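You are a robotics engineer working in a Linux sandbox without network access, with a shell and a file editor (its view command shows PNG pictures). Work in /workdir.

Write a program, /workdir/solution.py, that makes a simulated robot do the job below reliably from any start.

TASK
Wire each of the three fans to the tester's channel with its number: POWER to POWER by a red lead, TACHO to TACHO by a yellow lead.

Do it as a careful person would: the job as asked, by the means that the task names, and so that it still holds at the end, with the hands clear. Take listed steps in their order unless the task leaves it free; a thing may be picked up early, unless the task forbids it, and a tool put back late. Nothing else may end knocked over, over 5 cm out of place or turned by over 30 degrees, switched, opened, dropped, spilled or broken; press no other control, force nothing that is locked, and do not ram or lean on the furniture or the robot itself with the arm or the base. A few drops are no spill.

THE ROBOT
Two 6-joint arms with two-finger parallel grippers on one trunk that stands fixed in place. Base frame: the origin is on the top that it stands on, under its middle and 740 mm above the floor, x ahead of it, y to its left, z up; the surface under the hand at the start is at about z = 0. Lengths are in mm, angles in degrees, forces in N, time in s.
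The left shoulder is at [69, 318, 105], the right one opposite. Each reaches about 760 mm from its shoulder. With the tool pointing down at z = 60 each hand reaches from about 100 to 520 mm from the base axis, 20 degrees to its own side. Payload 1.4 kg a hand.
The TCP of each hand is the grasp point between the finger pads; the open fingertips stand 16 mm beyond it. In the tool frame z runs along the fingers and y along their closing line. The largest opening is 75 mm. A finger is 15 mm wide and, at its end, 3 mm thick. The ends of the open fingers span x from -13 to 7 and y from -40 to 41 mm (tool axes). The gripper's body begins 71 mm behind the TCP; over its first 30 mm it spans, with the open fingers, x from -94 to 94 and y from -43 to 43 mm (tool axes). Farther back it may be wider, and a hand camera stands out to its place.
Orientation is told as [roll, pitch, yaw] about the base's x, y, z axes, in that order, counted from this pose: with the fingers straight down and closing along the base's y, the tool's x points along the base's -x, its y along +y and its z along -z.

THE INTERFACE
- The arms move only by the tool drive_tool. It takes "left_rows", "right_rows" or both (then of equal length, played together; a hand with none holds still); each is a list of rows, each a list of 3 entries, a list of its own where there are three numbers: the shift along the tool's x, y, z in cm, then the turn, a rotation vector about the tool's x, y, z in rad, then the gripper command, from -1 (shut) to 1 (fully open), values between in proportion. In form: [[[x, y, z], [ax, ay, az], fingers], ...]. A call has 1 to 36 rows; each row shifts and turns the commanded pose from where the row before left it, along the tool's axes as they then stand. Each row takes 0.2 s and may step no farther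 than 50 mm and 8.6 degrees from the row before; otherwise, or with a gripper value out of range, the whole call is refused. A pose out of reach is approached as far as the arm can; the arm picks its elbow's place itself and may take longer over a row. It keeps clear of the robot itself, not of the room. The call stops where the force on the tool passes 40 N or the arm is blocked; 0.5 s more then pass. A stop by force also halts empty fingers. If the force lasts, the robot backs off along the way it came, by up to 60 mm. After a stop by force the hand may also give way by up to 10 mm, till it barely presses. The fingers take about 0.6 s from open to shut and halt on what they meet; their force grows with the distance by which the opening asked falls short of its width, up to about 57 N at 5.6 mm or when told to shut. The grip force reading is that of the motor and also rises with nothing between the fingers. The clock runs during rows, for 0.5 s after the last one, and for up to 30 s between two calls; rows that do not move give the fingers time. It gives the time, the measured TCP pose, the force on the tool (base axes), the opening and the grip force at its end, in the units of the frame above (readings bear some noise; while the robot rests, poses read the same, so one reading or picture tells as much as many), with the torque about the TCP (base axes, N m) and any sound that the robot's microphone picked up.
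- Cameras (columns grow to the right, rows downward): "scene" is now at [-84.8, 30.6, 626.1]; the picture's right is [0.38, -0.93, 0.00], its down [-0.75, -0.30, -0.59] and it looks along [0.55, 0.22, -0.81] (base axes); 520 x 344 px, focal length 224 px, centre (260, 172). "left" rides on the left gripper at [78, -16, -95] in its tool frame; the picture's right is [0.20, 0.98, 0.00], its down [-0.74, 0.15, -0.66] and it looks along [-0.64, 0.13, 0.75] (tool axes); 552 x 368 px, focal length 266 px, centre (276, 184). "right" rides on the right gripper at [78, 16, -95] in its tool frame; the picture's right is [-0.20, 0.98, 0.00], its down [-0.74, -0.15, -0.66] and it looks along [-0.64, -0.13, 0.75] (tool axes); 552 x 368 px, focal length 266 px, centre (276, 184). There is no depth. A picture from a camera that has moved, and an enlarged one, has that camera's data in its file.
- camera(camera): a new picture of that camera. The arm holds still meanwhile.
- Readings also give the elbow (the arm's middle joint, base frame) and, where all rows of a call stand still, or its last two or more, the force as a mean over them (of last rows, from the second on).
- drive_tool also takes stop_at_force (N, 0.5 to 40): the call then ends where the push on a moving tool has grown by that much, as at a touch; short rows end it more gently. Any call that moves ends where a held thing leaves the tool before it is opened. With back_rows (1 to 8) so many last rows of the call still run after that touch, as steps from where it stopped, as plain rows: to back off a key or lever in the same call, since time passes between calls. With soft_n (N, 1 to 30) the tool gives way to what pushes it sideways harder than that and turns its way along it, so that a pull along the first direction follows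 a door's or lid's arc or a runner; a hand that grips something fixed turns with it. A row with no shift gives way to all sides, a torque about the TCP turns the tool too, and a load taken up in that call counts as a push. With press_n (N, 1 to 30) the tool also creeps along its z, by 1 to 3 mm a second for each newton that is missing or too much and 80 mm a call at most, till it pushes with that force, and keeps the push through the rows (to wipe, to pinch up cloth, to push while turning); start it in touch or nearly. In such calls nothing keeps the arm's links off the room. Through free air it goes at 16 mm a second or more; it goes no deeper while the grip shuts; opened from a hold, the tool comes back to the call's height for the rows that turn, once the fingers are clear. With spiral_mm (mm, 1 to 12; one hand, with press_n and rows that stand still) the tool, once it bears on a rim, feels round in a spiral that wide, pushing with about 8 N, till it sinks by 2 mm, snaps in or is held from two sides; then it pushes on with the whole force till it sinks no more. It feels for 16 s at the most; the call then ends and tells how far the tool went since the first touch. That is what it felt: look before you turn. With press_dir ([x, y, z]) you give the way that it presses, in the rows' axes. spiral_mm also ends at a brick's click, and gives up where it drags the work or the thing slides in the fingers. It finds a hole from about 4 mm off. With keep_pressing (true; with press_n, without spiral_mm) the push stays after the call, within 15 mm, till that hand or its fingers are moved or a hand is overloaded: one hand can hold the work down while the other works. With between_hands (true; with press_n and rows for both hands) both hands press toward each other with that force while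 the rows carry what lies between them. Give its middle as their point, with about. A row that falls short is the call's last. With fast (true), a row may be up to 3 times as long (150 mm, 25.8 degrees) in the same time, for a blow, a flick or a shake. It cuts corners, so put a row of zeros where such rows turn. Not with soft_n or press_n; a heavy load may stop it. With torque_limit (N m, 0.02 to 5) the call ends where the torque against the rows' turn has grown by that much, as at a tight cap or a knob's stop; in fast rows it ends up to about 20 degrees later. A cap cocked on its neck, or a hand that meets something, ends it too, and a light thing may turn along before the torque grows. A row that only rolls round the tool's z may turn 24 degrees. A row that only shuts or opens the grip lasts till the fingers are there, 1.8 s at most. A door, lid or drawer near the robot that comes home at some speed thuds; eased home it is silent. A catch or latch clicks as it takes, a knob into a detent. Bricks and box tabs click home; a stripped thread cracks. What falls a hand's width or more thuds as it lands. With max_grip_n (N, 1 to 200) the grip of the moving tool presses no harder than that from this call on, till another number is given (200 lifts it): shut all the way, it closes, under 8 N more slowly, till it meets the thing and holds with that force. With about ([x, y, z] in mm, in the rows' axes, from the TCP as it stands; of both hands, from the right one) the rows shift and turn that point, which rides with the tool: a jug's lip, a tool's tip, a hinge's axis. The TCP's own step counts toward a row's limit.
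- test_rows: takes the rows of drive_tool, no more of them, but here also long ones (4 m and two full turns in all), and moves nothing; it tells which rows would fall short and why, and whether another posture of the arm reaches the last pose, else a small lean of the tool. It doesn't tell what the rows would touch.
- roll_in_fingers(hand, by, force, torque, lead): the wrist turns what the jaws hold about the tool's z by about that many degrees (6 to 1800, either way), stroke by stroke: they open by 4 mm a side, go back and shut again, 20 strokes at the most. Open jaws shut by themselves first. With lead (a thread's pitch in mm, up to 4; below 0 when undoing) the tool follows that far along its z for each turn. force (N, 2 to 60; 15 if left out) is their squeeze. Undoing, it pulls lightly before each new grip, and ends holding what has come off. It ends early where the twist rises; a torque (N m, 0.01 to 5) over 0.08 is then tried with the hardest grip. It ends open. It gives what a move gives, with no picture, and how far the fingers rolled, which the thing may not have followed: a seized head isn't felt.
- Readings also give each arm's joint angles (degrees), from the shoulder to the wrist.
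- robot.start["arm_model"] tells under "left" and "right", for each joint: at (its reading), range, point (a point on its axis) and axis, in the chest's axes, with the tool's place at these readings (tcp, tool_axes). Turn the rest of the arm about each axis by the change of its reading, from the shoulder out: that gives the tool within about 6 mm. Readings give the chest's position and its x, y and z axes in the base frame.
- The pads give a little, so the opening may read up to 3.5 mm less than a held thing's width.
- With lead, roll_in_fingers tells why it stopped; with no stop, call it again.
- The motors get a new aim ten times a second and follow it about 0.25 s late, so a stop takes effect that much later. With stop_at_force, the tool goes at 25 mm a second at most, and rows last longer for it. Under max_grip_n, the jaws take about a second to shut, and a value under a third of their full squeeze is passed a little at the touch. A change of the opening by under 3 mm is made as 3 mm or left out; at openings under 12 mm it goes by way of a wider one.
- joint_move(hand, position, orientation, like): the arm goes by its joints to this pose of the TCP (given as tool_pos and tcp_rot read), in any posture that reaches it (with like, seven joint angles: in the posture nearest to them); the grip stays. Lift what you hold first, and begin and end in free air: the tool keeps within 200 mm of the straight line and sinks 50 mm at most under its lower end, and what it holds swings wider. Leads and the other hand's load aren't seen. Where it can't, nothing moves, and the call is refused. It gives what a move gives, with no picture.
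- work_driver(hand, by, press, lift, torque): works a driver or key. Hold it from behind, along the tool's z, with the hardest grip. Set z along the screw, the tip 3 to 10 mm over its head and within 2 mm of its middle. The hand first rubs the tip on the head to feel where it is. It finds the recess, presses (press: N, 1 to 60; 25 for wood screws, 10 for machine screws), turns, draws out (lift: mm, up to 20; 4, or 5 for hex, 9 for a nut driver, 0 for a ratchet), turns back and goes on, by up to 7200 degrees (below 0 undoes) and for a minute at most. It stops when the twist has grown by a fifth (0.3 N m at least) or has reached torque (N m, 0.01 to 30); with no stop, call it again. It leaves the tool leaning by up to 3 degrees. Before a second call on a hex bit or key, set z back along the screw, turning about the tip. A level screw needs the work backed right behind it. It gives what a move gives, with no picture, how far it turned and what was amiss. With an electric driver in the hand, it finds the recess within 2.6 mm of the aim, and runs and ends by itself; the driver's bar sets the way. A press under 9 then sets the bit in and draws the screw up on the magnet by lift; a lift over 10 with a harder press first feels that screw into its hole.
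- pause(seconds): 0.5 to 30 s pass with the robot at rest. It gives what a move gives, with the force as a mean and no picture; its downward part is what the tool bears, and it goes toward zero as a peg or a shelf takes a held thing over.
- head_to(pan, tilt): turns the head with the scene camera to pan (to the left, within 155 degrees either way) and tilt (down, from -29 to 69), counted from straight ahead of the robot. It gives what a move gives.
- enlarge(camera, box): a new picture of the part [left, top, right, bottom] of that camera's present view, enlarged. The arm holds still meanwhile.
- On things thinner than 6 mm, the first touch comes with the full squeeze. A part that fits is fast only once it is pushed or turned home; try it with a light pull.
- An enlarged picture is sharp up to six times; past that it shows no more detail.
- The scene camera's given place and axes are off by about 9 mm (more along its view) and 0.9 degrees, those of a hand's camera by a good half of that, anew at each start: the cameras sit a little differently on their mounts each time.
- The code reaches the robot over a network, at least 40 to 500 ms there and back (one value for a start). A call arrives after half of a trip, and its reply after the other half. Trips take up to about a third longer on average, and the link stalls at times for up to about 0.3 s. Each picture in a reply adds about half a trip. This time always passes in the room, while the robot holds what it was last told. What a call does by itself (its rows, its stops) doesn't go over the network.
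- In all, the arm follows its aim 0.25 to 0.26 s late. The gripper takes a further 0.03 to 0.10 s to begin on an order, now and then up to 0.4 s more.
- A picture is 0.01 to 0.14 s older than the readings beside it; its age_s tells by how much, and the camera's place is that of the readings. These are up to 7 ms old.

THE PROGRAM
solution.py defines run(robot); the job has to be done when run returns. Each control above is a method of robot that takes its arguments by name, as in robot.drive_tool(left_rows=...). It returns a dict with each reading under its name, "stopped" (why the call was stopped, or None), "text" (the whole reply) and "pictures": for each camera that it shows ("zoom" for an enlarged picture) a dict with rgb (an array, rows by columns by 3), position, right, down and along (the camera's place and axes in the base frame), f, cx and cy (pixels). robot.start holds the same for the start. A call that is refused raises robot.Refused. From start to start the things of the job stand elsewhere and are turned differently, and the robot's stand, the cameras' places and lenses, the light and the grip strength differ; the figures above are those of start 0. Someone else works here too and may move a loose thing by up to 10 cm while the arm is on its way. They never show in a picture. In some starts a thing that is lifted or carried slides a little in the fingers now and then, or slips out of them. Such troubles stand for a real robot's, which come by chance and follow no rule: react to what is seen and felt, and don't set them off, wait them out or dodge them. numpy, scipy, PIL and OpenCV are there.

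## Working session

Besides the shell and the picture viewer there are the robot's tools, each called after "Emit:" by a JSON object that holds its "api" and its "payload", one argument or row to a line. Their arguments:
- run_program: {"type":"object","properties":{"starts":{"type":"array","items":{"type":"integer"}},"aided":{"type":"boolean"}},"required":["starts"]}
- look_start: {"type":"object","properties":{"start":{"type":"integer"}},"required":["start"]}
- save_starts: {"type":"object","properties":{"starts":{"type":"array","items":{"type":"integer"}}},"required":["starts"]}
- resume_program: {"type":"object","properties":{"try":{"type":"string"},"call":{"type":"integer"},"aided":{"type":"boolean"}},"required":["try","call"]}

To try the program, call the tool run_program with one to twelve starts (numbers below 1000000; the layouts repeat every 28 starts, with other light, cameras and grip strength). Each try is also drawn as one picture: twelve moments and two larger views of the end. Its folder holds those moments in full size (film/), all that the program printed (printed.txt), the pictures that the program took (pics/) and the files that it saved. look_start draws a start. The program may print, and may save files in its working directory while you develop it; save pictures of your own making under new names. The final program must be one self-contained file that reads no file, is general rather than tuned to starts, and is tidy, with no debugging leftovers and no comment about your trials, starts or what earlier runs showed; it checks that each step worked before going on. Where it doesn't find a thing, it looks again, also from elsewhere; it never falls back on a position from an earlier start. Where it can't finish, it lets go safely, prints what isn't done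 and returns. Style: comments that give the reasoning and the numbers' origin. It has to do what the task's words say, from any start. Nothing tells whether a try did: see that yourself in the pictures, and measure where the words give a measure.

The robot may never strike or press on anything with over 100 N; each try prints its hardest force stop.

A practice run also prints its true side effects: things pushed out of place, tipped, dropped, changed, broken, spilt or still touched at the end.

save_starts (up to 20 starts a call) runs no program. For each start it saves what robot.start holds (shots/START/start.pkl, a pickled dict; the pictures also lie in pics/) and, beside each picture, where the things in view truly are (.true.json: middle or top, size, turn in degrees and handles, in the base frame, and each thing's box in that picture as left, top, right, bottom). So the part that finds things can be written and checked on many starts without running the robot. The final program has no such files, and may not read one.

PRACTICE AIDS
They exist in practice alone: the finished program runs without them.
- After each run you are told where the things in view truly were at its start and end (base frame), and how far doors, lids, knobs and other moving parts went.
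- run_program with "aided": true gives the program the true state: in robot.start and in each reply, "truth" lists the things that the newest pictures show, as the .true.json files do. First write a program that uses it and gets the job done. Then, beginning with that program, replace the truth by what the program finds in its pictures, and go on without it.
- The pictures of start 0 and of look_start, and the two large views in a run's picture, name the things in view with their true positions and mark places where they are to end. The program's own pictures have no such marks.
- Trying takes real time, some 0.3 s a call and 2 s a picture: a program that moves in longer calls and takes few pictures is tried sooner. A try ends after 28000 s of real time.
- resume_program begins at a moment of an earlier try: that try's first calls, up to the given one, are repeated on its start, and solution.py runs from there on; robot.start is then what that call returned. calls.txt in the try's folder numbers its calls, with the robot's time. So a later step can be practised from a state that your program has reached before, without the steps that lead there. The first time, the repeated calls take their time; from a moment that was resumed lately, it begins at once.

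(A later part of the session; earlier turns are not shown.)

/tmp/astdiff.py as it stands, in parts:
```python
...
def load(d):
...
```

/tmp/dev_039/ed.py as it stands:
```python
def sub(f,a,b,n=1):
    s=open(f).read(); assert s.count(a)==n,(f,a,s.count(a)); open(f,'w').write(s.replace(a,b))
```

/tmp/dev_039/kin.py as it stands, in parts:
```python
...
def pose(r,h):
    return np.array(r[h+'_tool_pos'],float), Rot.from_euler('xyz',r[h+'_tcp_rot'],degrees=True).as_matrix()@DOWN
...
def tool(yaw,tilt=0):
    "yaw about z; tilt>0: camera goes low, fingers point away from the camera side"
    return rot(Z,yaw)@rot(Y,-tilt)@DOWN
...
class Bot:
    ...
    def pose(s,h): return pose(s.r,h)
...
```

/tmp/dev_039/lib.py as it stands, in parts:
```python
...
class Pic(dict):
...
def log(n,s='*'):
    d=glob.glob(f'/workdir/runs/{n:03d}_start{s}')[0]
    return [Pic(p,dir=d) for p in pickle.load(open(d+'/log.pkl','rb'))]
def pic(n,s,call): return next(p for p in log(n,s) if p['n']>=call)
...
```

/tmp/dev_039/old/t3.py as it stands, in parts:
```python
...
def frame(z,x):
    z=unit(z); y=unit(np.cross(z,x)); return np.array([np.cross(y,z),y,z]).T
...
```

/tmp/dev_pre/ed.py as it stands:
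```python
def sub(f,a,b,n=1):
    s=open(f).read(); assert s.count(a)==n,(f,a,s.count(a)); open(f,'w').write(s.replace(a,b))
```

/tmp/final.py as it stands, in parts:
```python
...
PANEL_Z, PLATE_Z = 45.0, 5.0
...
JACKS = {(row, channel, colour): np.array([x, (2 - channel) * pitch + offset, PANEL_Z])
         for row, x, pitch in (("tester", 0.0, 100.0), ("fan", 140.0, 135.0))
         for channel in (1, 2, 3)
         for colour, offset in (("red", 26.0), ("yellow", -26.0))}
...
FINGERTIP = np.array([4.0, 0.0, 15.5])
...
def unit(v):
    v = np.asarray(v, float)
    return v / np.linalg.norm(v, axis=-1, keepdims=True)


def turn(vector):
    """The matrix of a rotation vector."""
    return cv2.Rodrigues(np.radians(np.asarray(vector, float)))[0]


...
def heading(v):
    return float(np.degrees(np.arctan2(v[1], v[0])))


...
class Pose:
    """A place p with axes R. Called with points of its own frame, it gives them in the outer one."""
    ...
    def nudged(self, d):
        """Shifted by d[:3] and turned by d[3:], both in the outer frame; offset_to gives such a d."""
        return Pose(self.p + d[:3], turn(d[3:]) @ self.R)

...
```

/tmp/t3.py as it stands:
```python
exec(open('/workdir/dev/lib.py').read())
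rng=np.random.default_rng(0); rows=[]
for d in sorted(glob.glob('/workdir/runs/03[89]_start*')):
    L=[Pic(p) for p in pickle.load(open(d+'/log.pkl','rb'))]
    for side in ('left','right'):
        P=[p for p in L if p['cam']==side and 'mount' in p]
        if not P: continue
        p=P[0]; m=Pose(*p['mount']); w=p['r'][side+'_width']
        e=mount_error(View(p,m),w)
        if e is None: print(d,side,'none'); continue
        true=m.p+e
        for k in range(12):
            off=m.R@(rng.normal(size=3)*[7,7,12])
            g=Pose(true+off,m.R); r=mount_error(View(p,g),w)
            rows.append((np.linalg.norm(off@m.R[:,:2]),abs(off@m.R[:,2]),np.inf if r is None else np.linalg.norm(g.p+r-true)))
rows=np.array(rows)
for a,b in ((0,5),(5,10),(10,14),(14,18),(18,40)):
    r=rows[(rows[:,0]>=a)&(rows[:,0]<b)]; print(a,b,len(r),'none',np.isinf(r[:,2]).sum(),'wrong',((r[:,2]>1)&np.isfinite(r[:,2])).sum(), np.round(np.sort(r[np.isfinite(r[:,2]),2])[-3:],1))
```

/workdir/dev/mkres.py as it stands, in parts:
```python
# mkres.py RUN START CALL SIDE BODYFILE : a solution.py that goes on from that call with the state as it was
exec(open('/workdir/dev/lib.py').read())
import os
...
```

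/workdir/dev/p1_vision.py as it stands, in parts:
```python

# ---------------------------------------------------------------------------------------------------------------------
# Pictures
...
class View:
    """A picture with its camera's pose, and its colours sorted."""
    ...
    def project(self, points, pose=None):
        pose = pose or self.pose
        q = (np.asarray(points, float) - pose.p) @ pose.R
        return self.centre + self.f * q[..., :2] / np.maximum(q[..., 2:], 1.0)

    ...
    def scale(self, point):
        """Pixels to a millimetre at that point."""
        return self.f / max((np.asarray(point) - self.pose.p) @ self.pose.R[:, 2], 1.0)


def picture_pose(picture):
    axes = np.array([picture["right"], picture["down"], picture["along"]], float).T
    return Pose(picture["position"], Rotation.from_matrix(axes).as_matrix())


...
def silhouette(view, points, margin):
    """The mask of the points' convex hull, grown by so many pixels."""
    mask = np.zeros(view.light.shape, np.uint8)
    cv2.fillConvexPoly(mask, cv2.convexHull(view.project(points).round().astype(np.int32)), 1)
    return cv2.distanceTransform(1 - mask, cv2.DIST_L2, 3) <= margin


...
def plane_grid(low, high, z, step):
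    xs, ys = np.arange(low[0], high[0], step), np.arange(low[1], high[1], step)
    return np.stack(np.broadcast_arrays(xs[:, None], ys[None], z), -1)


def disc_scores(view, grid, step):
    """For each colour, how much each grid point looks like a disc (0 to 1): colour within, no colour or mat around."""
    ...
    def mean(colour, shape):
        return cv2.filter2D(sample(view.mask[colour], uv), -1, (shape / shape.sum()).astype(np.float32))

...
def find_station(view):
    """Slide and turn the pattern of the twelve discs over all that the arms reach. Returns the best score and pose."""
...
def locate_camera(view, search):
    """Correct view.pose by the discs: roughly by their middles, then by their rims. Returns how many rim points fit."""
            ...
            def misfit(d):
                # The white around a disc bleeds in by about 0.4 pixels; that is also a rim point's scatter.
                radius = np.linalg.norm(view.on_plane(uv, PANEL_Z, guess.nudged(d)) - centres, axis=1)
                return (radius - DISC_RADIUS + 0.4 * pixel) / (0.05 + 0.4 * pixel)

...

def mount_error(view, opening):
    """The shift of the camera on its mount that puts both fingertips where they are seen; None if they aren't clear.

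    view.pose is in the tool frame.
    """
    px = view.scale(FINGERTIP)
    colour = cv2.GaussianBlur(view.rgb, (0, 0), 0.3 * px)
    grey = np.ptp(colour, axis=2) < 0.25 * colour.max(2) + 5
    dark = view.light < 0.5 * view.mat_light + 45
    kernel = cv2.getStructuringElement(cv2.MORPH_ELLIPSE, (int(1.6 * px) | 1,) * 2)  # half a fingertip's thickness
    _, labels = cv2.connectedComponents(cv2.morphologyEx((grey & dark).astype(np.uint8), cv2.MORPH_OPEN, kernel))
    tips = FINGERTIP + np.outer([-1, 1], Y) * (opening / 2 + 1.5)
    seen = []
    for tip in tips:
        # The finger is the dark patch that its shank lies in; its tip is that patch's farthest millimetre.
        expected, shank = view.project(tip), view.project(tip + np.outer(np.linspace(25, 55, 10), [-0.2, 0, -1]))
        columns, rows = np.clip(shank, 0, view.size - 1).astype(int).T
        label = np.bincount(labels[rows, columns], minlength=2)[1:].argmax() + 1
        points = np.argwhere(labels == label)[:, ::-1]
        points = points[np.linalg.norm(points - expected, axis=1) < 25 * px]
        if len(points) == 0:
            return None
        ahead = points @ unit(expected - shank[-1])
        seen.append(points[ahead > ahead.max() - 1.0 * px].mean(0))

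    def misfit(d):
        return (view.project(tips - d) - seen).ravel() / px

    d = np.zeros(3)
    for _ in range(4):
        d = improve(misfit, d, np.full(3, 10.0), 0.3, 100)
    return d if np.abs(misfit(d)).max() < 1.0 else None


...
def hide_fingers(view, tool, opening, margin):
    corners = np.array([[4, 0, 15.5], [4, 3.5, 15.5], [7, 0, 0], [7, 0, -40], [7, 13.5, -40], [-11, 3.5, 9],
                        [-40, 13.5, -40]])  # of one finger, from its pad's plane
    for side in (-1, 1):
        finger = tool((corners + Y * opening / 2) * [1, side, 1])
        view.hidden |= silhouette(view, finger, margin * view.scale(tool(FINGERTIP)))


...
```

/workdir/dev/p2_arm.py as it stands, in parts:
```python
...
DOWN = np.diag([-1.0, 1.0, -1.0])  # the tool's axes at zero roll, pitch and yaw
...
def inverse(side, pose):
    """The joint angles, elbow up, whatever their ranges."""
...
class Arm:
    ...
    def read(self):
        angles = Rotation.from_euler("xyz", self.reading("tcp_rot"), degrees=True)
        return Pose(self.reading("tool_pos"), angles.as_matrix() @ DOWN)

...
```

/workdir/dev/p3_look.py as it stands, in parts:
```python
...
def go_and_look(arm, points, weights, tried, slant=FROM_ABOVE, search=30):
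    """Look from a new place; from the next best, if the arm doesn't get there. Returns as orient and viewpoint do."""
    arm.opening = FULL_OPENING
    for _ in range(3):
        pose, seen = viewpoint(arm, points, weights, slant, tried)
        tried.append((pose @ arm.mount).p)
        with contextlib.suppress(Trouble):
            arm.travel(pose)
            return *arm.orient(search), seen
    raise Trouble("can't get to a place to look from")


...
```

```bash
cd /workdir/dev; sed -i 's/return \*arm.orient(search), seen/return (*arm.orient(search), seen)/' p3_look.py; cat > /tmp/t4.py <<'EOF'
exec(open('/workdir/dev/lib.py').read())
src=open('/workdir/dev/p1_vision.py').read()
a=src.index('def mount_error'); b=src.index('# ------',a)
exec(src[a:b].replace("return d if np.abs(misfit(d)).max() < 1.0 else None","return d,np.abs(misfit(d)).max(),np.array(seen)").replace('def mount_error','def me2'))
rng=np.random.default_rng(0); ims=[]; M=[]
for d in sorted(glob.glob('/workdir/runs/03[3-9]_start*')):
    try: L=[Pic(p) for p in pickle.load(open(d+'/log.pkl','rb'))]
    except Exception: continue
    for side in ('left','right'):
        P=[p for p in L if p['cam']==side and 'mount' in p]
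        if not P or P[0]['f']<300: continue
        p=P[0]; m=Pose(*p['mount']); w=p['r'][side+'_width']
        r=me2(View(p,m),w)
        if r is None: continue
        e,mis,seen=r; M.append(round(mis,2))
        true=m.p+e
        for k in range(12):
            off=m.R@(rng.normal(size=3)*[7,7,12])
            g=Pose(true+off,m.R); r=me2(View(p,g),w)
            if (r is None or r[1]>1 or np.linalg.norm(g.p+r[0]-true)>1) and np.linalg.norm(off@m.R[:,:2])<14:
                print(d[-11:],side,(off@m.R).round(),round(mis,2),r and (round(r[1],2),(r[2]-seen).round().ravel(),(g.p+r[0]-true).round(1)))
print(sorted(M))
EOF
python3 /tmp/t4.py
```

```text
034_start18 left [-10.  -1.  -9.] 0.03 None
034_start18 left [-10.   2.  -7.] 0.03 None
034_start21 left [ -9.  -8. -21.] 0.02 None
034_start21 left [-9.  1. -0.] 0.02 (np.float64(13.53), array([ 65., -99.,  -0.,   0.]), array([ -1.5,  -9.2, -27.4]))
034_start22 left [ -4.   5. -14.] 0.22 None
034_start23 right [ -3.  -6. -12.] 13.03 (np.float64(14.03), array([ 0., -0.,  1., -0.]), array([-0.2, -0.2,  0.3]))
034_start23 right [ 1. -5. -9.] 13.03 (np.float64(13.81), array([ 0., -0.,  2., -1.]), array([-0.4, -0.5,  0.7]))
034_start23 right [ 6.  3. -5.] 13.03 (np.float64(13.39), array([ 1., -0.,  3., -1.]), array([-0.6, -0.7,  0.9]))
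034_start23 right [  5.  10. -13.] 13.03 (np.float64(14.23), array([ 1., -0.,  4., -1.]), array([-0.6, -0.7,  1. ]))
034_start23 right [-4.  7.  9.] 13.03 (np.float64(11.88), array([ 0.,  0., -8.,  3.]), array([ 2.1,  1.7, -3.3]))
034_start23 right [  2.   8. -13.] 13.03 (np.float64(14.19), array([ 1., -0.,  2., -1.]), array([-0.2, -0.3,  0.2]))
034_start23 right [-10.  -6.   1.] 13.03 (np.float64(12.64), array([-0.,  0., -5.,  2.]), array([ 1.1,  1. , -1.8]))
034_start23 right [ -6.  -3. -12.] 13.03 (np.float64(13.99), array([ 0., -0., -1.,  0.]), array([ 0.3,  0.2, -0.6]))
034_start23 right [-4. -7.  4.] 13.03 (np.float64(12.37), array([ 0.,  0., -3.,  1.]), array([ 0.8,  0.7, -1.3]))
034_start23 right [ 6. -3. -2.] 13.03 (np.float64(13.19), array([ 1.,  0.,  4., -1.]), array([-0.7, -0.8,  1.2]))
034_start23 right [-4.  4.  1.] 13.03 (np.float64(12.68), array([ 0.,  0., -5.,  2.]), array([ 1.3,  1. , -2.2]))
034_start25 left [  8.  -2. -36.] 0.09 None
/034_start4 left [ -5.   9. -15.] 0.14 None
/034_start4 left [ -7.   5. -18.] 0.14 None
/034_start4 left [ -4.   0. -15.] 0.14 None
/034_start4 left [ -8. -10.  -3.] 0.14 None
/036_start4 left [-12.  -5.  13.] 0.17 (np.float64(6.69), array([126., -34.,  -1.,   0.]), array([ 33.4, -35.1, -75.3]))
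/037_start4 left [-7. -1. -8.] 0.14 None
/037_start4 left [ -3.   0. -15.] 0.14 None
/037_start4 left [ -8.  -7. -21.] 0.14 None
/037_start4 left [  9.   4. -23.] 0.14 None
/037_start4 left [-4. -5. -8.] 0.14 None
/037_start4 left [-10.   5.  -5.] 0.14 None
038_start32 left [ -8.  -4. -12.] 0.35 None
038_start32 left [-9.  1. -9.] 0.35 None
038_start33 right [ 6. -6.  0.] 0.07 (np.float64(8.71), array([  0.,   0.,  -8., -67.]), array([-7.8, -0.6, -4.2]))
038_start46 right [-10.  -6. -19.] 0.18 None
038_start49 left [ -9.   1. -22.] 0.1 None
038_start49 left [-7.  8. -0.] 0.1 (np.float64(15.0), array([  60., -100.,   -0.,   -0.]), array([ -1.6, -10. , -29.8]))
038_start49 left [-7.  6. -9.] 0.1 None
038_start49 left [ -5.   6. -14.] 0.1 None
038_start49 right [-10.   4. -24.] 0.23 None
038_start54 left [-11.   7.   3.] 0.06 None
039_start28 left [ -4.   2. -22.] 0.1 None
039_start28 left [  8.  -2. -31.] 0.1 None
039_start28 left [  8.  -5. -27.] 0.1 None
039_start29 left [-7.  4. -3.] 0.08 None
039_start29 left [-12.   1.   2.] 0.08 None
039_start39 left [ -4.   9. -22.] 0.15 None
039_start39 left [-8.  6. -9.] 0.15 None
039_start39 left [-8. -2. -5.] 0.15 None
039_start39 left [-14.   3. -29.] 0.15 None
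039_start39 right [-13.  -2. -20.] 0.18 None
039_start39 right [11. -2. 22.] 0.18 None
039_start41 left [ -6.   3. -22.] 0.61 None
039_start41 left [11. -7. -8.] 0.61 None
039_start41 left [ -5.   5. -22.] 0.61 None
039_start41 right [-12.  -1. -19.] 0.51 None
039_start74 left [  4.   7. -19.] 0.12 (np.float64(0.33), array([ 0., -0., -2.,  0.]), array([ 0.8,  0.1, -1.1]))
039_start74 left [  0. -11.  19.] 0.12 (np.float64(0.23), array([ 0.,  1., -3.,  1.]), array([ 0.9,  0.2, -0.8]))
039_start74 left [-3. 12. 13.] 0.12 (np.float64(0.26), array([ 0.,  1., -3.,  1.]), array([ 1. ,  0.2, -0.9]))
039_start74 left [ -4. -12. -13.] 0.12 (np.float64(0.33), array([-0., -0., -3.,  1.]), array([ 0.7,  0.3, -1. ]))
039_start74 left [  7.  -2. -18.] 0.12 (np.float64(0.33), array([ 0., -0., -2.,  1.]), array([ 0.8,  0.1, -1.1]))
039_start74 left [-2. 12. 19.] 0.12 (np.float64(0.23), array([ 0.,  1., -3.,  1.]), array([ 1. ,  0.1, -0.9]))
039_start74 left [-3.  2.  7.] 0.12 (np.float64(0.25), array([ 0.,  1., -2.,  1.]), array([ 0.9,  0.2, -0.9]))
039_start74 left [  3.  -4. -17.] 0.12 (np.float64(0.32), array([ 0., -0., -2.,  0.]), array([ 0.7,  0.2, -1.1]))
039_start74 left [  2.  -4. -15.] 0.12 (np.float64(0.32), array([ 0., -0., -2.,  1.]), array([ 0.7,  0.2, -1. ]))
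039_start74 left [-9. -2. 17.] 0.12 (np.float64(0.26), array([-0.,  1., -3.,  1.]), array([ 0.9,  0.2, -0.7]))
039_start74 left [ -1.   8. -27.] 0.12 (np.float64(0.38), array([ 0., -0., -3.,  0.]), array([ 0.9,  0.2, -1.4]))
[np.float64(0.0), np.float64(0.01), np.float64(0.01), np.float64(0.02), np.float64(0.02), np.float64(0.02), np.float64(0.02), np.float64(0.03), np.float64(0.04), np.float64(0.04), np.float64(0.05), np.float64(0.05), np.float64(0.06), np.float64(0.07), np.float64(0.08), np.float64(0.08), np.float64(0.09), np.float64(0.09), np.float64(0.1), np.float64(0.1), np.float64(0.11), np.float64(0.11), np.float64(0.12), np.float64(0.12), np.float64(0.14), np.float64(0.14), np.float64(0.15), np.float64(0.15), np.float64(0.16), np.float64(0.17), np.float64(0.17), np.float64(0.18), np.float64(0.18), np.float64(0.18), np.float64(0.19), np.float64(0.2), np.float64(0.21), np.float64(0.21), np.float64(0.22), np.float64(0.23), np.float64(0.23), np.float64(0.23), np.float64(0.25), np.float64(0.31), np.float64(0.32), np.float64(0.32), np.float64(0.35), np.float64(0.36), np.float64(0.37), np.float64(0.38), np.float64(0.38), np.float64(0.43), np.float64(0.46), np.float64(0.48), np.float64(0.49), np.float64(0.51), np.float64(0.52), np.float64(0.53), np.float64(0.61), np.float64(13.03)]
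```

```bash
cd /workdir/dev; PYTHONPATH=. python3 - <<'EOF'
from ed import sub
sub('p1_vision.py','''    for tip in tips:
        # The finger is the dark patch that its shank lies in; its tip is that patch's farthest millimetre.
        expected, shank = view.project(tip), view.project(tip + np.outer(np.linspace(25, 55, 10), [-0.2, 0, -1]))
        columns, rows = np.clip(shank, 0, view.size - 1).astype(int).T
        label = np.bincount(labels[rows, columns], minlength=2)[1:].argmax() + 1
        points = np.argwhere(labels == label)[:, ::-1]
        points = points[np.linalg.norm(points - expected, axis=1) < 25 * px]
        if len(points) == 0:
            return None
        ahead = points @ unit(expected - shank[-1])
''','''    for tip, finger in zip(tips, finger_shapes(opening)):
        # The finger is the dark patch that covers most of its place; its tip is that patch's farthest millimetre.
        label = np.bincount(labels[silhouette(view, finger, 0)], minlength=2)[1:].argmax() + 1
        points = np.argwhere(labels == label)[:, ::-1]
        points = points[np.linalg.norm(points - view.project(tip), axis=1) < 30 * px]
        if len(points) == 0:
            return None
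        ahead = points @ unit(view.project(tip) - view.project(tip - [11, 0, 55]))  # along the finger
''')
sub('p1_vision.py','''    return d if np.abs(misfit(d)).max() < 1.0 else None''','''    return d if np.abs(misfit(d)).max() < 1.6 else None  # what a camera turned by two degrees would leave''')
sub('p1_vision.py','''    corners = np.array([[4, 0, 15.5], [4, 3.5, 15.5], [7, 0, 0], [7, 0, -40], [7, 13.5, -40], [-11, 3.5, 9],
                        [-40, 13.5, -40]])  # of one finger, from its pad's plane
    for side in (-1, 1):
        finger = tool((corners + Y * opening / 2) * [1, side, 1])
        view.hidden |= silhouette(view, finger, margin * view.scale(tool(FINGERTIP)))''','''    for finger in finger_shapes(opening):
        view.hidden |= silhouette(view, tool(finger), margin * view.scale(tool(FINGERTIP)))''')
sub('p1_vision.py','''def mount_error(''','''def finger_shapes(opening):
    """The corners of the two fingers, in the tool frame."""
    corners = np.array([[4, 0, 15.5], [4, 3.5, 15.5], [7, 0, 0], [7, 0, -40], [7, 13.5, -40], [-11, 3.5, 9],
                        [-40, 13.5, -40]])
    return [(corners + Y * opening / 2) * [1, side, 1] for side in (-1, 1)]


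def mount_error(''')
EOF
python3 /tmp/t3.py; sed -i 's/return d if np.abs(misfit(d)).max() < 1.0 else None/return d if np.abs(misfit(d)).max() < 1.6 else None/' /tmp/t4.py; python3 /tmp/t4.py | grep -v "034_start23\|039_start74" | cut -c1-200
```

```text
0 5 109 none 0 wrong 4 [1.3 1.5 1.6]
5 10 195 none 0 wrong 3 [1.3 1.3 1.5]
10 14 94 none 0 wrong 2 [0.4 1.5 1.5]
14 18 44 none 1 wrong 0 [0.3 0.3 0.3]
18 40 14 none 0 wrong 0 [0.3 0.3 0.3]
[np.float64(0.0), np.float64(0.01), np.float64(0.01), np.float64(0.02), np.float64(0.02), np.float64(0.02), np.float64(0.02), np.float64(0.03), np.float64(0.04), np.float64(0.04), np.float64(0.05), np
```

```bash
cd /workdir; ls shots | tr '\n' ' '; ls shots/0 shots/0/pics 2>/dev/null; df -h . | tail -1
```

```text
0 1 10 11 12 13 14 15 16 17 18 19 2 20 21 22 23 24 25 26 27 3 4 5 6 7 8 9 shots/0:
pics
start.pkl

shots/0/pics:
000_left.json
000_left.png
000_left.true.json
000_right.json
000_right.png
000_right.true.json
000_scene.json
000_scene.png
000_scene.true.json
/dev/vda        252G  8.4G   73G  11% /
```

Emit:
{"api": "save_starts", "payload": {
  "starts": [200,201,202,203,204,205,206,207,208,209,210,211,212,213,214,215,216,217,218,219]
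}}

```text
shots/200: start.pkl, pics/000_scene.true.json, pics/000_right.true.json, pics/000_left.true.json
shots/201: start.pkl, pics/000_scene.true.json, pics/000_right.true.json, pics/000_left.true.json
shots/202: start.pkl, pics/000_scene.true.json, pics/000_right.true.json, pics/000_left.true.json
shots/203: start.pkl, pics/000_scene.true.json, pics/000_right.true.json, pics/000_left.true.json
shots/204: start.pkl, pics/000_scene.true.json, pics/000_right.true.json, pics/000_left.true.json
shots/205: start.pkl, pics/000_scene.true.json, pics/000_right.true.json, pics/000_left.true.json
shots/206: start.pkl, pics/000_scene.true.json, pics/000_right.true.json, pics/000_left.true.json
shots/207: start.pkl, pics/000_scene.true.json, pics/000_right.true.json, pics/000_left.true.json
shots/208: start.pkl, pics/000_scene.true.json, pics/000_right.true.json, pics/000_left.true.json
shots/209: start.pkl, pics/000_scene.true.json, pics/000_right.true.json, pics/000_left.true.json
shots/210: start.pkl, pics/000_scene.true.json, pics/000_right.true.json, pics/000_left.true.json
shots/211: start.pkl, pics/000_scene.true.json, pics/000_right.true.json, pics/000_left.true.json
shots/212: start.pkl, pics/000_scene.true.json, pics/000_right.true.json, pics/000_left.true.json
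shots/213: start.pkl, pics/000_scene.true.json, pics/000_right.true.json, pics/000_left.true.json
shots/214: start.pkl, pics/000_scene.true.json, pics/000_right.true.json, pics/000_left.true.json
shots/215: start.pkl, pics/000_scene.true.json, pics/000_right.true.json, pics/000_left.true.json
shots/216: start.pkl, pics/000_scene.true.json, pics/000_right.true.json, pics/000_left.true.json
shots/217: start.pkl, pics/000_scene.true.json, pics/000_right.true.json, pics/000_left.true.json
shots/218: start.pkl, pics/000_scene.true.json, pics/000_right.true.json, pics/000_left.true.json
shots/219: start.pkl, pics/000_scene.true.json, pics/000_right.true.json, pics/000_left.true.json
```

Emit:
{"api": "save_starts", "payload": {
  "starts": [220,221,222,223,224,225,226,227,228,229,230,231,232,233,234,235,236,237,238,239]
}}

```text
shots/220: start.pkl, pics/000_scene.true.json, pics/000_right.true.json, pics/000_left.true.json
shots/221: start.pkl, pics/000_scene.true.json, pics/000_right.true.json, pics/000_left.true.json
shots/222: start.pkl, pics/000_scene.true.json, pics/000_right.true.json, pics/000_left.true.json
shots/223: start.pkl, pics/000_scene.true.json, pics/000_right.true.json, pics/000_left.true.json
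shots/224: start.pkl, pics/000_scene.true.json, pics/000_right.true.json, pics/000_left.true.json
shots/225: start.pkl, pics/000_scene.true.json, pics/000_right.true.json, pics/000_left.true.json
shots/226: start.pkl, pics/000_scene.true.json, pics/000_right.true.json, pics/000_left.true.json
shots/227: start.pkl, pics/000_scene.true.json, pics/000_right.true.json, pics/000_left.true.json
shots/228: start.pkl, pics/000_scene.true.json, pics/000_right.true.json, pics/000_left.true.json
shots/229: start.pkl, pics/000_scene.true.json, pics/000_right.true.json, pics/000_left.true.json
shots/230: start.pkl, pics/000_scene.true.json, pics/000_right.true.json, pics/000_left.true.json
shots/231: start.pkl, pics/000_scene.true.json, pics/000_right.true.json, pics/000_left.true.json
shots/232: start.pkl, pics/000_scene.true.json, pics/000_right.true.json, pics/000_left.true.json
shots/233: start.pkl, pics/000_scene.true.json, pics/000_right.true.json, pics/000_left.true.json
shots/234: start.pkl, pics/000_scene.true.json, pics/000_right.true.json, pics/000_left.true.json
shots/235: start.pkl, pics/000_scene.true.json, pics/000_right.true.json, pics/000_left.true.json
shots/236: start.pkl, pics/000_scene.true.json, pics/000_right.true.json, pics/000_left.true.json
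shots/237: start.pkl, pics/000_scene.true.json, pics/000_right.true.json, pics/000_left.true.json
shots/238: start.pkl, pics/000_scene.true.json, pics/000_right.true.json, pics/000_left.true.json
shots/239: start.pkl, pics/000_scene.true.json, pics/000_right.true.json, pics/000_left.true.json
```

Emit:
{"api": "save_starts", "payload": {
  "starts": [240,241,242,243,244,245,246,247,248,249,250,251,252,253,254,255,256,257,258,259]
}}

```text
shots/240: start.pkl, pics/000_scene.true.json, pics/000_right.true.json, pics/000_left.true.json
shots/241: start.pkl, pics/000_scene.true.json, pics/000_right.true.json, pics/000_left.true.json
shots/242: start.pkl, pics/000_scene.true.json, pics/000_right.true.json, pics/000_left.true.json
shots/243: start.pkl, pics/000_scene.true.json, pics/000_right.true.json, pics/000_left.true.json
shots/244: start.pkl, pics/000_scene.true.json, pics/000_right.true.json, pics/000_left.true.json
shots/245: start.pkl, pics/000_scene.true.json, pics/000_right.true.json, pics/000_left.true.json
shots/246: start.pkl, pics/000_scene.true.json, pics/000_right.true.json, pics/000_left.true.json
shots/247: start.pkl, pics/000_scene.true.json, pics/000_right.true.json, pics/000_left.true.json
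shots/248: start.pkl, pics/000_scene.true.json, pics/000_right.true.json, pics/000_left.true.json
shots/249: start.pkl, pics/000_scene.true.json, pics/000_right.true.json, pics/000_left.true.json
shots/250: start.pkl, pics/000_scene.true.json, pics/000_right.true.json, pics/000_left.true.json
shots/251: start.pkl, pics/000_scene.true.json, pics/000_right.true.json, pics/000_left.true.json
shots/252: start.pkl, pics/000_scene.true.json, pics/000_right.true.json, pics/000_left.true.json
shots/253: start.pkl, pics/000_scene.true.json, pics/000_right.true.json, pics/000_left.true.json
shots/254: start.pkl, pics/000_scene.true.json, pics/000_right.true.json, pics/000_left.true.json
shots/255: start.pkl, pics/000_scene.true.json, pics/000_right.true.json, pics/000_left.true.json
shots/256: start.pkl, pics/000_scene.true.json, pics/000_right.true.json, pics/000_left.true.json
shots/257: start.pkl, pics/000_scene.true.json, pics/000_right.true.json, pics/000_left.true.json
shots/258: start.pkl, pics/000_scene.true.json, pics/000_right.true.json, pics/000_left.true.json
shots/259: start.pkl, pics/000_scene.true.json, pics/000_right.true.json, pics/000_left.true.json
```

```bash
cd /workdir; cat > /tmp/t5.py <<'EOF'
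exec(open('/workdir/dev/lib.py').read())
import os
starts=sorted(int(s) for s in os.listdir('/workdir/shots'))
R={}
for s in starts:
    st=pickle.load(open(f'/workdir/shots/{s}/start.pkl','rb'))
    p=st['pictures']['scene']; v=View(p,picture_pose(p)); sc,pose=find_station(v)
    out=f"{s} L{s%28} score {sc:.1f} {pose.p[:2].round()} yaw {heading(pose.R[:,0]):.1f} mat {v.mat_light:.0f}"
    for side in ('left','right'):
        q=st['pictures'][side]
        read=Pose(st[side+'_tool_pos'],Rotation.from_euler('xyz',st[side+'_tcp_rot'],degrees=True).as_matrix()@DOWN)
        m=read.inverse()@picture_pose(q); w=View(q,m)
        g=w.mask['green']; col=np.median(w.rgb[g],0) if g.any() else 0
        e=mount_error(w,st[side+'_width'])
        out+=f" | g{g.mean():.2f} {np.round(col)} f{q['f']:.0f} {None if e is None else e.round()}"
    R[s]=out
for s in sorted(R,key=lambda s:(s%28,s)): print(R[s])
EOF
python3 /tmp/t5.py
```

```text
0 L0 score 8.4 [263. 189.] yaw 0.0 mat 76 | g0.77 [ 80. 143. 105.] f266 [2. 3. 0.] | g0.59 [ 61. 108.  78.] f266 [-8. -3.  6.]
224 L0 score 11.2 [290. 198.] yaw 0.0 mat 92 | g0.73 [ 79. 135.  91.] f266 [-1.  3.  0.] | g0.60 [ 82. 141.  98.] f266 [ 2. -0. -4.]
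252 L0 score 9.9 [287. 198.] yaw -1.5 mat 92 | g0.74 [ 77. 148. 112.] f266 [-1. -5.  5.] | g0.62 [ 58. 111.  84.] f266 [ 7.  1. -4.]
1 L1 score 10.6 [278. 204.] yaw 0.0 mat 75 | g0.67 [ 68. 126.  88.] f266 [-6. -3. -6.] | g0.55 [ 58. 108.  74.] f266 [-7.  2.  0.]
225 L1 score 10.5 [272. 192.] yaw 0.0 mat 81 | g0.72 [ 72. 135.  98.] f266 [ 5. -2. -9.] | g0.57 [ 61. 113.  80.] f266 [-12.  -3.  15.]
253 L1 score 10.3 [278. 198.] yaw 1.5 mat 64 | g0.75 [ 59. 108.  79.] f266 [1. 3. 7.] | g0.55 [47. 84. 59.] f266 [-1. -7.  3.]
2 L2 score 10.8 [266. 204.] yaw 0.0 mat 73 | g0.75 [41. 79. 51.] f266 [10.  3. -5.] | g0.59 [51. 97. 64.] f266 [-0. -1.  7.]
226 L2 score 9.2 [260. 186.] yaw 0.0 mat 74 | g0.75 [ 72. 130.  92.] f266 [-3.  1.  7.] | g0.56 [ 62. 112.  79.] f266 [-7.  1.  1.]
254 L2 score 10.2 [275. 186.] yaw 0.0 mat 78 | g0.75 [ 75. 134.  89.] f266 [ 2. -2.  5.] | g0.57 [47. 86. 55.] f266 [ 4. -4.  1.]
3 L3 score 9.4 [ 290. -300.] yaw 0.0 mat 64 | g0.77 [ 67. 126.  88.] f266 [ 8.  1. -6.] | g0.67 [58. 97. 64.] f266 [-4.  5.  8.]
227 L3 score 7.5 [ 245. -291.] yaw 0.0 mat 63 | g0.76 [ 52. 114.  88.] f266 [-8.  5.  5.] | g0.67 [47. 96. 72.] f266 [-10.   1.   8.]
255 L3 score 8.4 [ 263. -300.] yaw 0.0 mat 69 | g0.80 [ 73. 144. 104.] f266 [5. 2. 2.] | g0.66 [ 54. 103.  71.] f266 [ 4.  1. -3.]
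4 L4 score 10.3 [230. 246.] yaw 0.0 mat 70 | g0.14 [ 66. 111.  78.] f266 [ 13.  -8. -91.] | g0.53 [47. 87. 60.] f266 [ 4. -4. -3.]
200 L4 score 9.8 [233. 252.] yaw 0.0 mat 68 | g0.15 [ 58. 101.  71.] f266 None | g0.55 [ 57. 109.  77.] f266 [-5. -3. 10.]
228 L4 score 10.1 [227. 255.] yaw 0.0 mat 80 | g0.17 [ 71. 114.  77.] f266 None | g0.54 [58. 98. 66.] f266 [ 5.  1. -1.]
256 L4 score 9.8 [227. 246.] yaw 0.0 mat 85 | g0.13 [60. 99. 66.] f266 None | g0.55 [52. 96. 64.] f266 [-0.  5. -1.]
5 L5 score 9.3 [ 236. -282.] yaw -1.5 mat 71 | g0.70 [ 62. 116.  83.] f266 [ 0.  1. -3.] | g0.61 [ 59. 105.  75.] f266 [ 2.  1. -6.]
201 L5 score 10.6 [ 221. -312.] yaw 0.0 mat 60 | g0.73 [ 58. 107.  69.] f266 [ 3. -3.  1.] | g0.64 [ 59. 101.  64.] f266 [-0.  1.  4.]
229 L5 score 10.1 [ 221. -300.] yaw 1.5 mat 76 | g0.72 [ 65. 122.  84.] f266 [ 1.  3. -3.] | g0.63 [ 63. 112.  78.] f266 [ 2.  3. -1.]
257 L5 score 10.5 [ 218. -309.] yaw -1.5 mat 71 | g0.70 [ 53. 101.  65.] f266 [-0.  2. -4.] | g0.67 [45. 87. 57.] f266 [-4. -5.  9.]
6 L6 score 9.7 [ 278. -294.] yaw 0.0 mat 72 | g0.78 [ 54. 104.  73.] f266 [ 8. -2. -3.] | g0.68 [ 58. 101.  69.] f266 [4. 5. 4.]
202 L6 score 9.1 [ 266. -288.] yaw -1.5 mat 76 | g0.73 [ 62. 114.  78.] f266 [ 1. -0.  2.] | g0.66 [ 63. 106.  72.] f266 [-11.  -2.  14.]
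230 L6 score 9.9 [ 284. -309.] yaw 0.0 mat 81 | g0.71 [ 68. 123.  85.] f266 [  3.  -3. -13.] | g0.67 [ 56. 102.  70.] f266 [-0. -6.  3.]
258 L6 score 8.4 [ 275. -303.] yaw 0.0 mat 71 | g0.73 [ 63. 122.  91.] f266 [-1. -1.  2.] | g0.68 [ 57. 107.  80.] f266 [-5. -7.  8.]
7 L7 score 9.2 [ 269. -300.] yaw 1.5 mat 89 | g0.70 [ 87. 148.  93.] f266 [-6. -1.  0.] | g0.66 [ 73. 131.  85.] f266 [ 1. -3. -0.]
203 L7 score 10.5 [ 284. -309.] yaw 0.0 mat 81 | g0.73 [ 75. 140.  98.] f266 [-1.  4.  7.] | g0.64 [ 70. 126.  89.] f266 [-1. -4.  0.]
231 L7 score 10.4 [ 266. -303.] yaw 0.0 mat 69 | g0.72 [ 72. 129.  90.] f266 [-4. -3.  1.] | g0.69 [ 59. 109.  74.] f266 [-4. -5. 10.]
259 L7 score 10.6 [ 278. -297.] yaw 0.0 mat 62 | g0.72 [ 69. 121.  83.] f266 [ 3. -4. -2.] | g0.63 [ 58. 100.  68.] f266 [ 2. -2. -3.]
8 L8 score 10.2 [ 344. -237.] yaw 45.0 mat 77 | g0.55 [ 51. 108.  84.] f266 [-2. -5.  2.] | g0.47 [48. 99. 75.] f266 None
204 L8 score 10.8 [ 341. -237.] yaw 46.5 mat 86 | g0.54 [ 54. 103.  67.] f266 [-5.  1.  3.] | g0.45 [ 60. 113.  76.] f266 None
232 L8 score 8.1 [ 344. -219.] yaw 45.0 mat 73 | g0.52 [42. 80. 55.] f266 [-6.  5.  7.] | g0.42 [ 64. 111.  77.] f266 None
9 L9 score 10.9 [ 335. -243.] yaw 45.0 mat 92 | g0.56 [ 57. 112.  79.] f266 [-2. -3.  5.] | g0.47 [ 64. 114.  77.] f266 None
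205 L9 score 9.8 [ 329. -231.] yaw 45.0 mat 80 | g0.57 [38. 74. 53.] f266 [-3. -4.  8.] | g0.45 [ 58. 111.  77.] f266 [  8.   1. -10.]
233 L9 score 10.8 [ 335. -231.] yaw 43.5 mat 90 | g0.56 [52. 99. 72.] f266 [-5. -3.  7.] | g0.45 [ 55. 105.  77.] f266 [-10.  -5.  12.]
10 L10 score 10.2 [260. 180.] yaw 1.5 mat 73 | g0.75 [ 65. 115.  81.] f266 [ 3.  2. -1.] | g0.54 [ 63. 113.  79.] f266 [-1. -3. -3.]
206 L10 score 9.6 [290. 201.] yaw 0.0 mat 73 | g0.77 [ 67. 127.  88.] f266 [ 7. -2. -4.] | g0.58 [49. 97. 68.] f266 [-4.  1.  8.]
234 L10 score 9.9 [278. 210.] yaw -1.5 mat 88 | g0.74 [ 67. 129.  87.] f266 [-3. -3.  2.] | g0.56 [ 65. 122.  85.] f266 [ 1. -2. -1.]
11 L11 score 10.6 [278. 189.] yaw 0.0 mat 85 | g0.71 [ 89. 163. 118.] f266 [-3. -5.  4.] | g0.57 [ 58. 102.  72.] f266 [-1.  1.  2.]
207 L11 score 9.6 [272. 204.] yaw 0.0 mat 82 | g0.70 [ 67. 119.  82.] f266 [-10.   0.   4.] | g0.60 [55. 99. 67.] f266 [-2.  1.  6.]
235 L11 score 9.3 [296. 195.] yaw 0.0 mat 77 | g0.74 [ 59. 104.  75.] f266 [1. 1. 7.] | g0.58 [ 59. 103.  71.] f266 [ 1.  1. -2.]
12 L12 score 7.9 [278. 192.] yaw -1.5 mat 71 | g0.79 [ 59. 123.  86.] f266 [-4.  2.  7.] | g0.61 [ 61. 116.  81.] f266 [ 8.  1. -1.]
208 L12 score 10.3 [275. 198.] yaw 0.0 mat 82 | g0.75 [ 75. 140. 100.] f266 [-4. -0.  4.] | g0.59 [ 59. 107.  74.] f266 [-4. -2.  6.]
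236 L12 score 10.9 [281. 195.] yaw 0.0 mat 82 | g0.75 [ 73. 132.  87.] f266 [ 2.  5. -1.] | g0.58 [ 64. 112.  74.] f266 [ 3.  1. -6.]
13 L13 score 9.0 [269. 213.] yaw 0.0 mat 81 | g0.25 [ 74. 118.  82.] f266 None | g0.58 [ 61. 104.  67.] f266 [ 5.  2. -9.]
209 L13 score 10.9 [284. 201.] yaw 0.0 mat 93 | g0.29 [ 78. 131.  92.] f266 None | g0.57 [ 66. 114.  77.] f266 [-5. -6.  6.]
237 L13 score 10.8 [272. 201.] yaw 0.0 mat 79 | g0.27 [ 88. 133.  99.] f266 None | g0.60 [59. 99. 66.] f266 [ 5. -1.  3.]
14 L14 score 8.9 [ 266. -318.] yaw 0.0 mat 79 | g0.75 [ 71. 133.  96.] f266 [ 4.  4. -1.] | g0.62 [ 66. 123.  86.] f266 [ 2. -1. -6.]
210 L14 score 8.8 [ 272. -279.] yaw 0.0 mat 69 | g0.73 [ 67. 116.  75.] f266 [ 3. -7. -8.] | g0.62 [ 64. 110.  72.] f266 [-3.  2. -2.]
238 L14 score 8.7 [ 299. -306.] yaw 0.0 mat 68 | g0.75 [ 74. 136.  97.] f266 [-2. -0.  5.] | g0.63 [ 59. 112.  78.] f266 [-3. -2. -1.]
15 L15 score 10.0 [ 332. -222.] yaw 45.0 mat 79 | g0.56 [52. 90. 58.] f266 [ 4. -1. -1.] | g0.45 [ 57. 105.  69.] f266 [-2.  3.  0.]
211 L15 score 10.0 [ 344. -222.] yaw 45.0 mat 68 | g0.56 [ 52. 105.  77.] f266 [0. 0. 4.] | g0.44 [49. 94. 67.] f266 [-9. -2.  2.]
239 L15 score 9.7 [ 320. -240.] yaw 45.0 mat 74 | g0.55 [49. 95. 64.] f266 [-6.  1.  9.] | g0.44 [ 56. 107.  74.] f266 None
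16 L16 score 10.8 [ 284. -321.] yaw 0.0 mat 68 | g0.75 [ 67. 128.  85.] f266 [ 5. -1. -3.] | g0.67 [ 55. 101.  69.] f266 [4. 0. 6.]
212 L16 score 9.8 [ 281. -294.] yaw 0.0 mat 72 | g0.74 [ 53. 103.  72.] f266 [-1. -2. -0.] | g0.62 [54. 97. 67.] f266 [-7. -5.  4.]
240 L16 score 9.7 [ 263. -303.] yaw 0.0 mat 72 | g0.73 [ 58. 111.  73.] f266 [-10.  10.  12.] | g0.64 [51. 97. 65.] f266 [-5.  3.  4.]
17 L17 score 10.9 [ 344. -231.] yaw 46.5 mat 96 | g0.57 [ 58. 103.  66.] f266 [ 6.  0. -2.] | g0.47 [ 65. 121.  81.] f266 [-1. -5.  1.]
213 L17 score 10.6 [ 344. -231.] yaw 46.5 mat 77 | g0.54 [ 54. 108.  75.] f266 [-7.  1.  9.] | g0.47 [ 59. 109.  74.] f266 None
241 L17 score 10.9 [ 347. -222.] yaw 45.0 mat 80 | g0.55 [44. 89. 64.] f266 [-4.  1.  6.] | g0.47 [46. 92. 68.] f266 None
18 L18 score 10.0 [290. 204.] yaw 0.0 mat 87 | g0.75 [ 74. 130.  87.] f266 [ 7.  2. -3.] | g0.60 [50. 83. 53.] f266 [ 3.  6. -4.]
214 L18 score 10.2 [284. 192.] yaw 0.0 mat 69 | g0.76 [ 52. 103.  81.] f266 [-0.  4.  1.] | g0.62 [47. 97. 77.] f266 [-2. -5. 12.]
242 L18 score 10.4 [284. 186.] yaw 0.0 mat 75 | g0.73 [ 72. 133.  98.] f266 [-4. -1.  2.] | g0.59 [ 58. 103.  74.] f266 [-7.  0.  9.]
19 L19 score 7.8 [ 332. -225.] yaw 46.5 mat 84 | g0.55 [ 52. 103.  74.] f266 [-6. -5.  4.] | g0.44 [ 68. 120.  80.] f266 None
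215 L19 score 8.9 [ 338. -240.] yaw 45.0 mat 80 | g0.53 [46. 88. 59.] f266 [-5.  2. -8.] | g0.46 [ 55. 103.  71.] f266 [-3.  1.  1.]
243 L19 score 9.1 [ 332. -222.] yaw 45.0 mat 70 | g0.54 [47. 98. 71.] f266 [-5.  4.  7.] | g0.43 [50. 95. 65.] f266 None
20 L20 score 9.2 [ 284. -321.] yaw 1.5 mat 68 | g0.76 [ 62. 117.  77.] f266 [-2. -1.  7.] | g0.67 [53. 94. 59.] f266 [ 0. -1.  3.]
216 L20 score 9.5 [ 263. -306.] yaw 0.0 mat 81 | g0.74 [ 64. 119.  89.] f266 [0. 1. 5.] | g0.66 [ 51. 104.  82.] f266 [ 3.  3. -5.]
244 L20 score 10.5 [ 272. -306.] yaw 0.0 mat 65 | g0.75 [ 62. 118.  83.] f266 [-2.  2.  1.] | g0.67 [47. 89. 61.] f266 [-5. -4.  5.]
21 L21 score 10.5 [278. 192.] yaw 0.0 mat 88 | g0.30 [ 66. 119.  93.] f266 None | g0.58 [ 61. 117.  86.] f266 [ 3. -2. -4.]
217 L21 score 10.6 [293. 198.] yaw 0.0 mat 90 | g0.32 [ 81. 130.  89.] f266 None | g0.58 [ 70. 120.  80.] f266 [-0.  5. -0.]
245 L21 score 10.4 [278. 177.] yaw 0.0 mat 78 | g0.31 [ 64. 102.  68.] f266 [-18.  -3. -30.] | g0.53 [ 65. 114.  76.] f266 [-9. -7.  5.]
22 L22 score 9.2 [278. 192.] yaw 1.5 mat 62 | g0.72 [ 65. 119.  85.] f266 [-4.  1.  4.] | g0.57 [51. 96. 67.] f266 [ 7.  5. -3.]
218 L22 score 9.0 [290. 201.] yaw 0.0 mat 96 | g0.74 [ 78. 136.  86.] f266 [0. 1. 6.] | g0.55 [ 55. 102.  67.] f266 [ 2.  1. -7.]
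246 L22 score 10.1 [284. 192.] yaw 0.0 mat 74 | g0.73 [ 63. 116.  77.] f266 [-7.  0.  8.] | g0.53 [ 62. 110.  75.] f266 [  1.  -0. -11.]
23 L23 score 8.6 [ 290. -306.] yaw 0.0 mat 65 | g0.77 [ 57. 106.  73.] f266 [-5. -0.  6.] | g0.23 [47. 82. 58.] f266 None
219 L23 score 8.8 [ 284. -297.] yaw 0.0 mat 74 | g0.76 [ 77. 142. 101.] f266 [-3. -1.  8.] | g0.20 [48. 82. 61.] f266 None
247 L23 score 7.7 [ 269. -300.] yaw 0.0 mat 80 | g0.74 [ 76. 139. 100.] f266 [-11.  -3.  12.] | g0.22 [ 67. 115.  88.] f266 None
24 L24 score 9.7 [284. 198.] yaw 0.0 mat 74 | g0.36 [ 57. 107.  74.] f266 None | g0.57 [ 59. 108.  72.] f266 [-3. -1.  5.]
220 L24 score 10.1 [272. 198.] yaw -1.5 mat 66 | g0.30 [ 80. 127.  95.] f266 None | g0.55 [51. 88. 60.] f266 [-6. -3.  2.]
248 L24 score 9.8 [284. 183.] yaw 0.0 mat 84 | g0.30 [ 62. 112.  81.] f266 None | g0.58 [41. 82. 59.] f266 [1. 2. 3.]
25 L25 score 11.1 [284. 201.] yaw 0.0 mat 63 | g0.31 [ 67. 118.  87.] f266 None | g0.57 [ 54. 107.  77.] f266 [-2.  1.  1.]
221 L25 score 10.4 [269. 186.] yaw -1.5 mat 71 | g0.31 [ 57. 103.  70.] f266 None | g0.58 [ 53. 100.  67.] f266 [-1.  0.  8.]
249 L25 score 10.1 [290. 198.] yaw 0.0 mat 81 | g0.29 [ 81. 142. 102.] f266 None | g0.56 [ 64. 122.  85.] f266 [ 2.  2. -1.]
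26 L26 score 10.7 [287. 189.] yaw 0.0 mat 93 | g0.75 [ 62. 112.  80.] f266 [3. 1. 3.] | g0.60 [52. 98. 70.] f266 [-0. -1.  4.]
222 L26 score 9.6 [260. 186.] yaw 0.0 mat 70 | g0.72 [ 73. 131.  91.] f266 [-5. -1.  4.] | g0.55 [48. 84. 56.] f266 [-8. -1.  3.]
250 L26 score 10.7 [281. 219.] yaw 0.0 mat 77 | g0.76 [ 66. 119.  86.] f266 [1. 2. 2.] | g0.55 [ 60. 104.  75.] f266 [-4. -1. -5.]
27 L27 score 7.6 [269. 192.] yaw -1.5 mat 60 | g0.69 [ 56. 101.  63.] f266 [ 1. -2. -6.] | g0.54 [48. 87. 56.] f266 [-3. -1. -2.]
223 L27 score 10.6 [281. 189.] yaw 0.0 mat 90 | g0.72 [ 78. 134.  92.] f266 [ 5. -1. -2.] | g0.52 [61. 98. 62.] f266 [  3.  -2. -11.]
251 L27 score 10.9 [281. 198.] yaw 0.0 mat 70 | g0.69 [ 71. 132.  97.] f266 [-4.  0.  2.] | g0.55 [49. 98. 75.] f266 [-9. -5. 11.]
```

```bash
cd /workdir; cat > /tmp/t6.py <<'EOF'
exec(open('/workdir/dev/lib.py').read())
import os
from multiprocessing import Pool
def wrong(s):
    st=pickle.load(open(f'/workdir/shots/{s}/start.pkl','rb'))
    p=st['pictures']['scene']; view=View(p,picture_pose(p)); sc,pose=find_station(view)
    step, low = 3.0, np.array([-100.0, -750.0])
    grid=plane_grid(low, (800, 750), PANEL_Z, step)
    scores = disc_scores(view, grid, step); far=np.linalg.norm(grid[...,:2]-pose.p[:2],axis=-1)>40; best=0
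    for yaw in np.arange(-90, 90.1, 1.5):
        axes = turn(Z * yaw)
        total = sum(np.roll(scores[colour], -np.round((axes @ jack)[:2] / step).astype(int), (0, 1)) for (_, _, colour), jack in JACKS.items())
        best=max(best,total[far].max())
    return round(float(best),1)
def lock(d):
    L=[Pic(p) for p in pickle.load(open(d+'/log.pkl','rb'))]
    p=next(p for p in L if 'errors' in p and np.any(p['errors'])); true=Pose(*p['pose']); rng=np.random.default_rng(1); out=[]
    for size in (30,45,55,65):
        for k in range(4):
            a=rng.uniform(0,7); g=true.nudged(np.r_[size*np.cos(a),size*np.sin(a),rng.normal()*8,rng.normal(size=3)*1.5])
            r=[]
            for search in (45,70):
                v=View(p,g); n=locate_camera(v,search); r.append(0 if n<60 else 1 if np.linalg.norm(v.pose.p-true.p)<6 else -1)
            out.append((size,*r))
    return out
with Pool(8) as P:
    print(sorted(P.map(wrong,sorted(int(s) for s in os.listdir('/workdir/shots'))))[-10:])
    R=np.array(sum(P.map(lock,sorted(glob.glob('/workdir/runs/03[89]_start*'))),[]))
for size in (30,45,55,65):
    r=R[R[:,0]==size]; print(size,[[int((r[:,c]==k).sum()) for k in (1,0,-1)] for c in (1,2)])
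EOF
nproc; time python3 /tmp/t6.py
```

```text
2
[3.8, 3.8, 3.8, 3.8, 3.8, 3.8, 3.8, 3.8, 3.8, 3.9]
30 [[96, 0, 0], [96, 0, 0]]
45 [[96, 0, 0], [87, 7, 2]]
55 [[43, 53, 0], [95, 1, 0]]
65 [[0, 48, 48], [16, 43, 37]]
real	0m29.777s
user	0m56.217s
sys	0m2.031s
```

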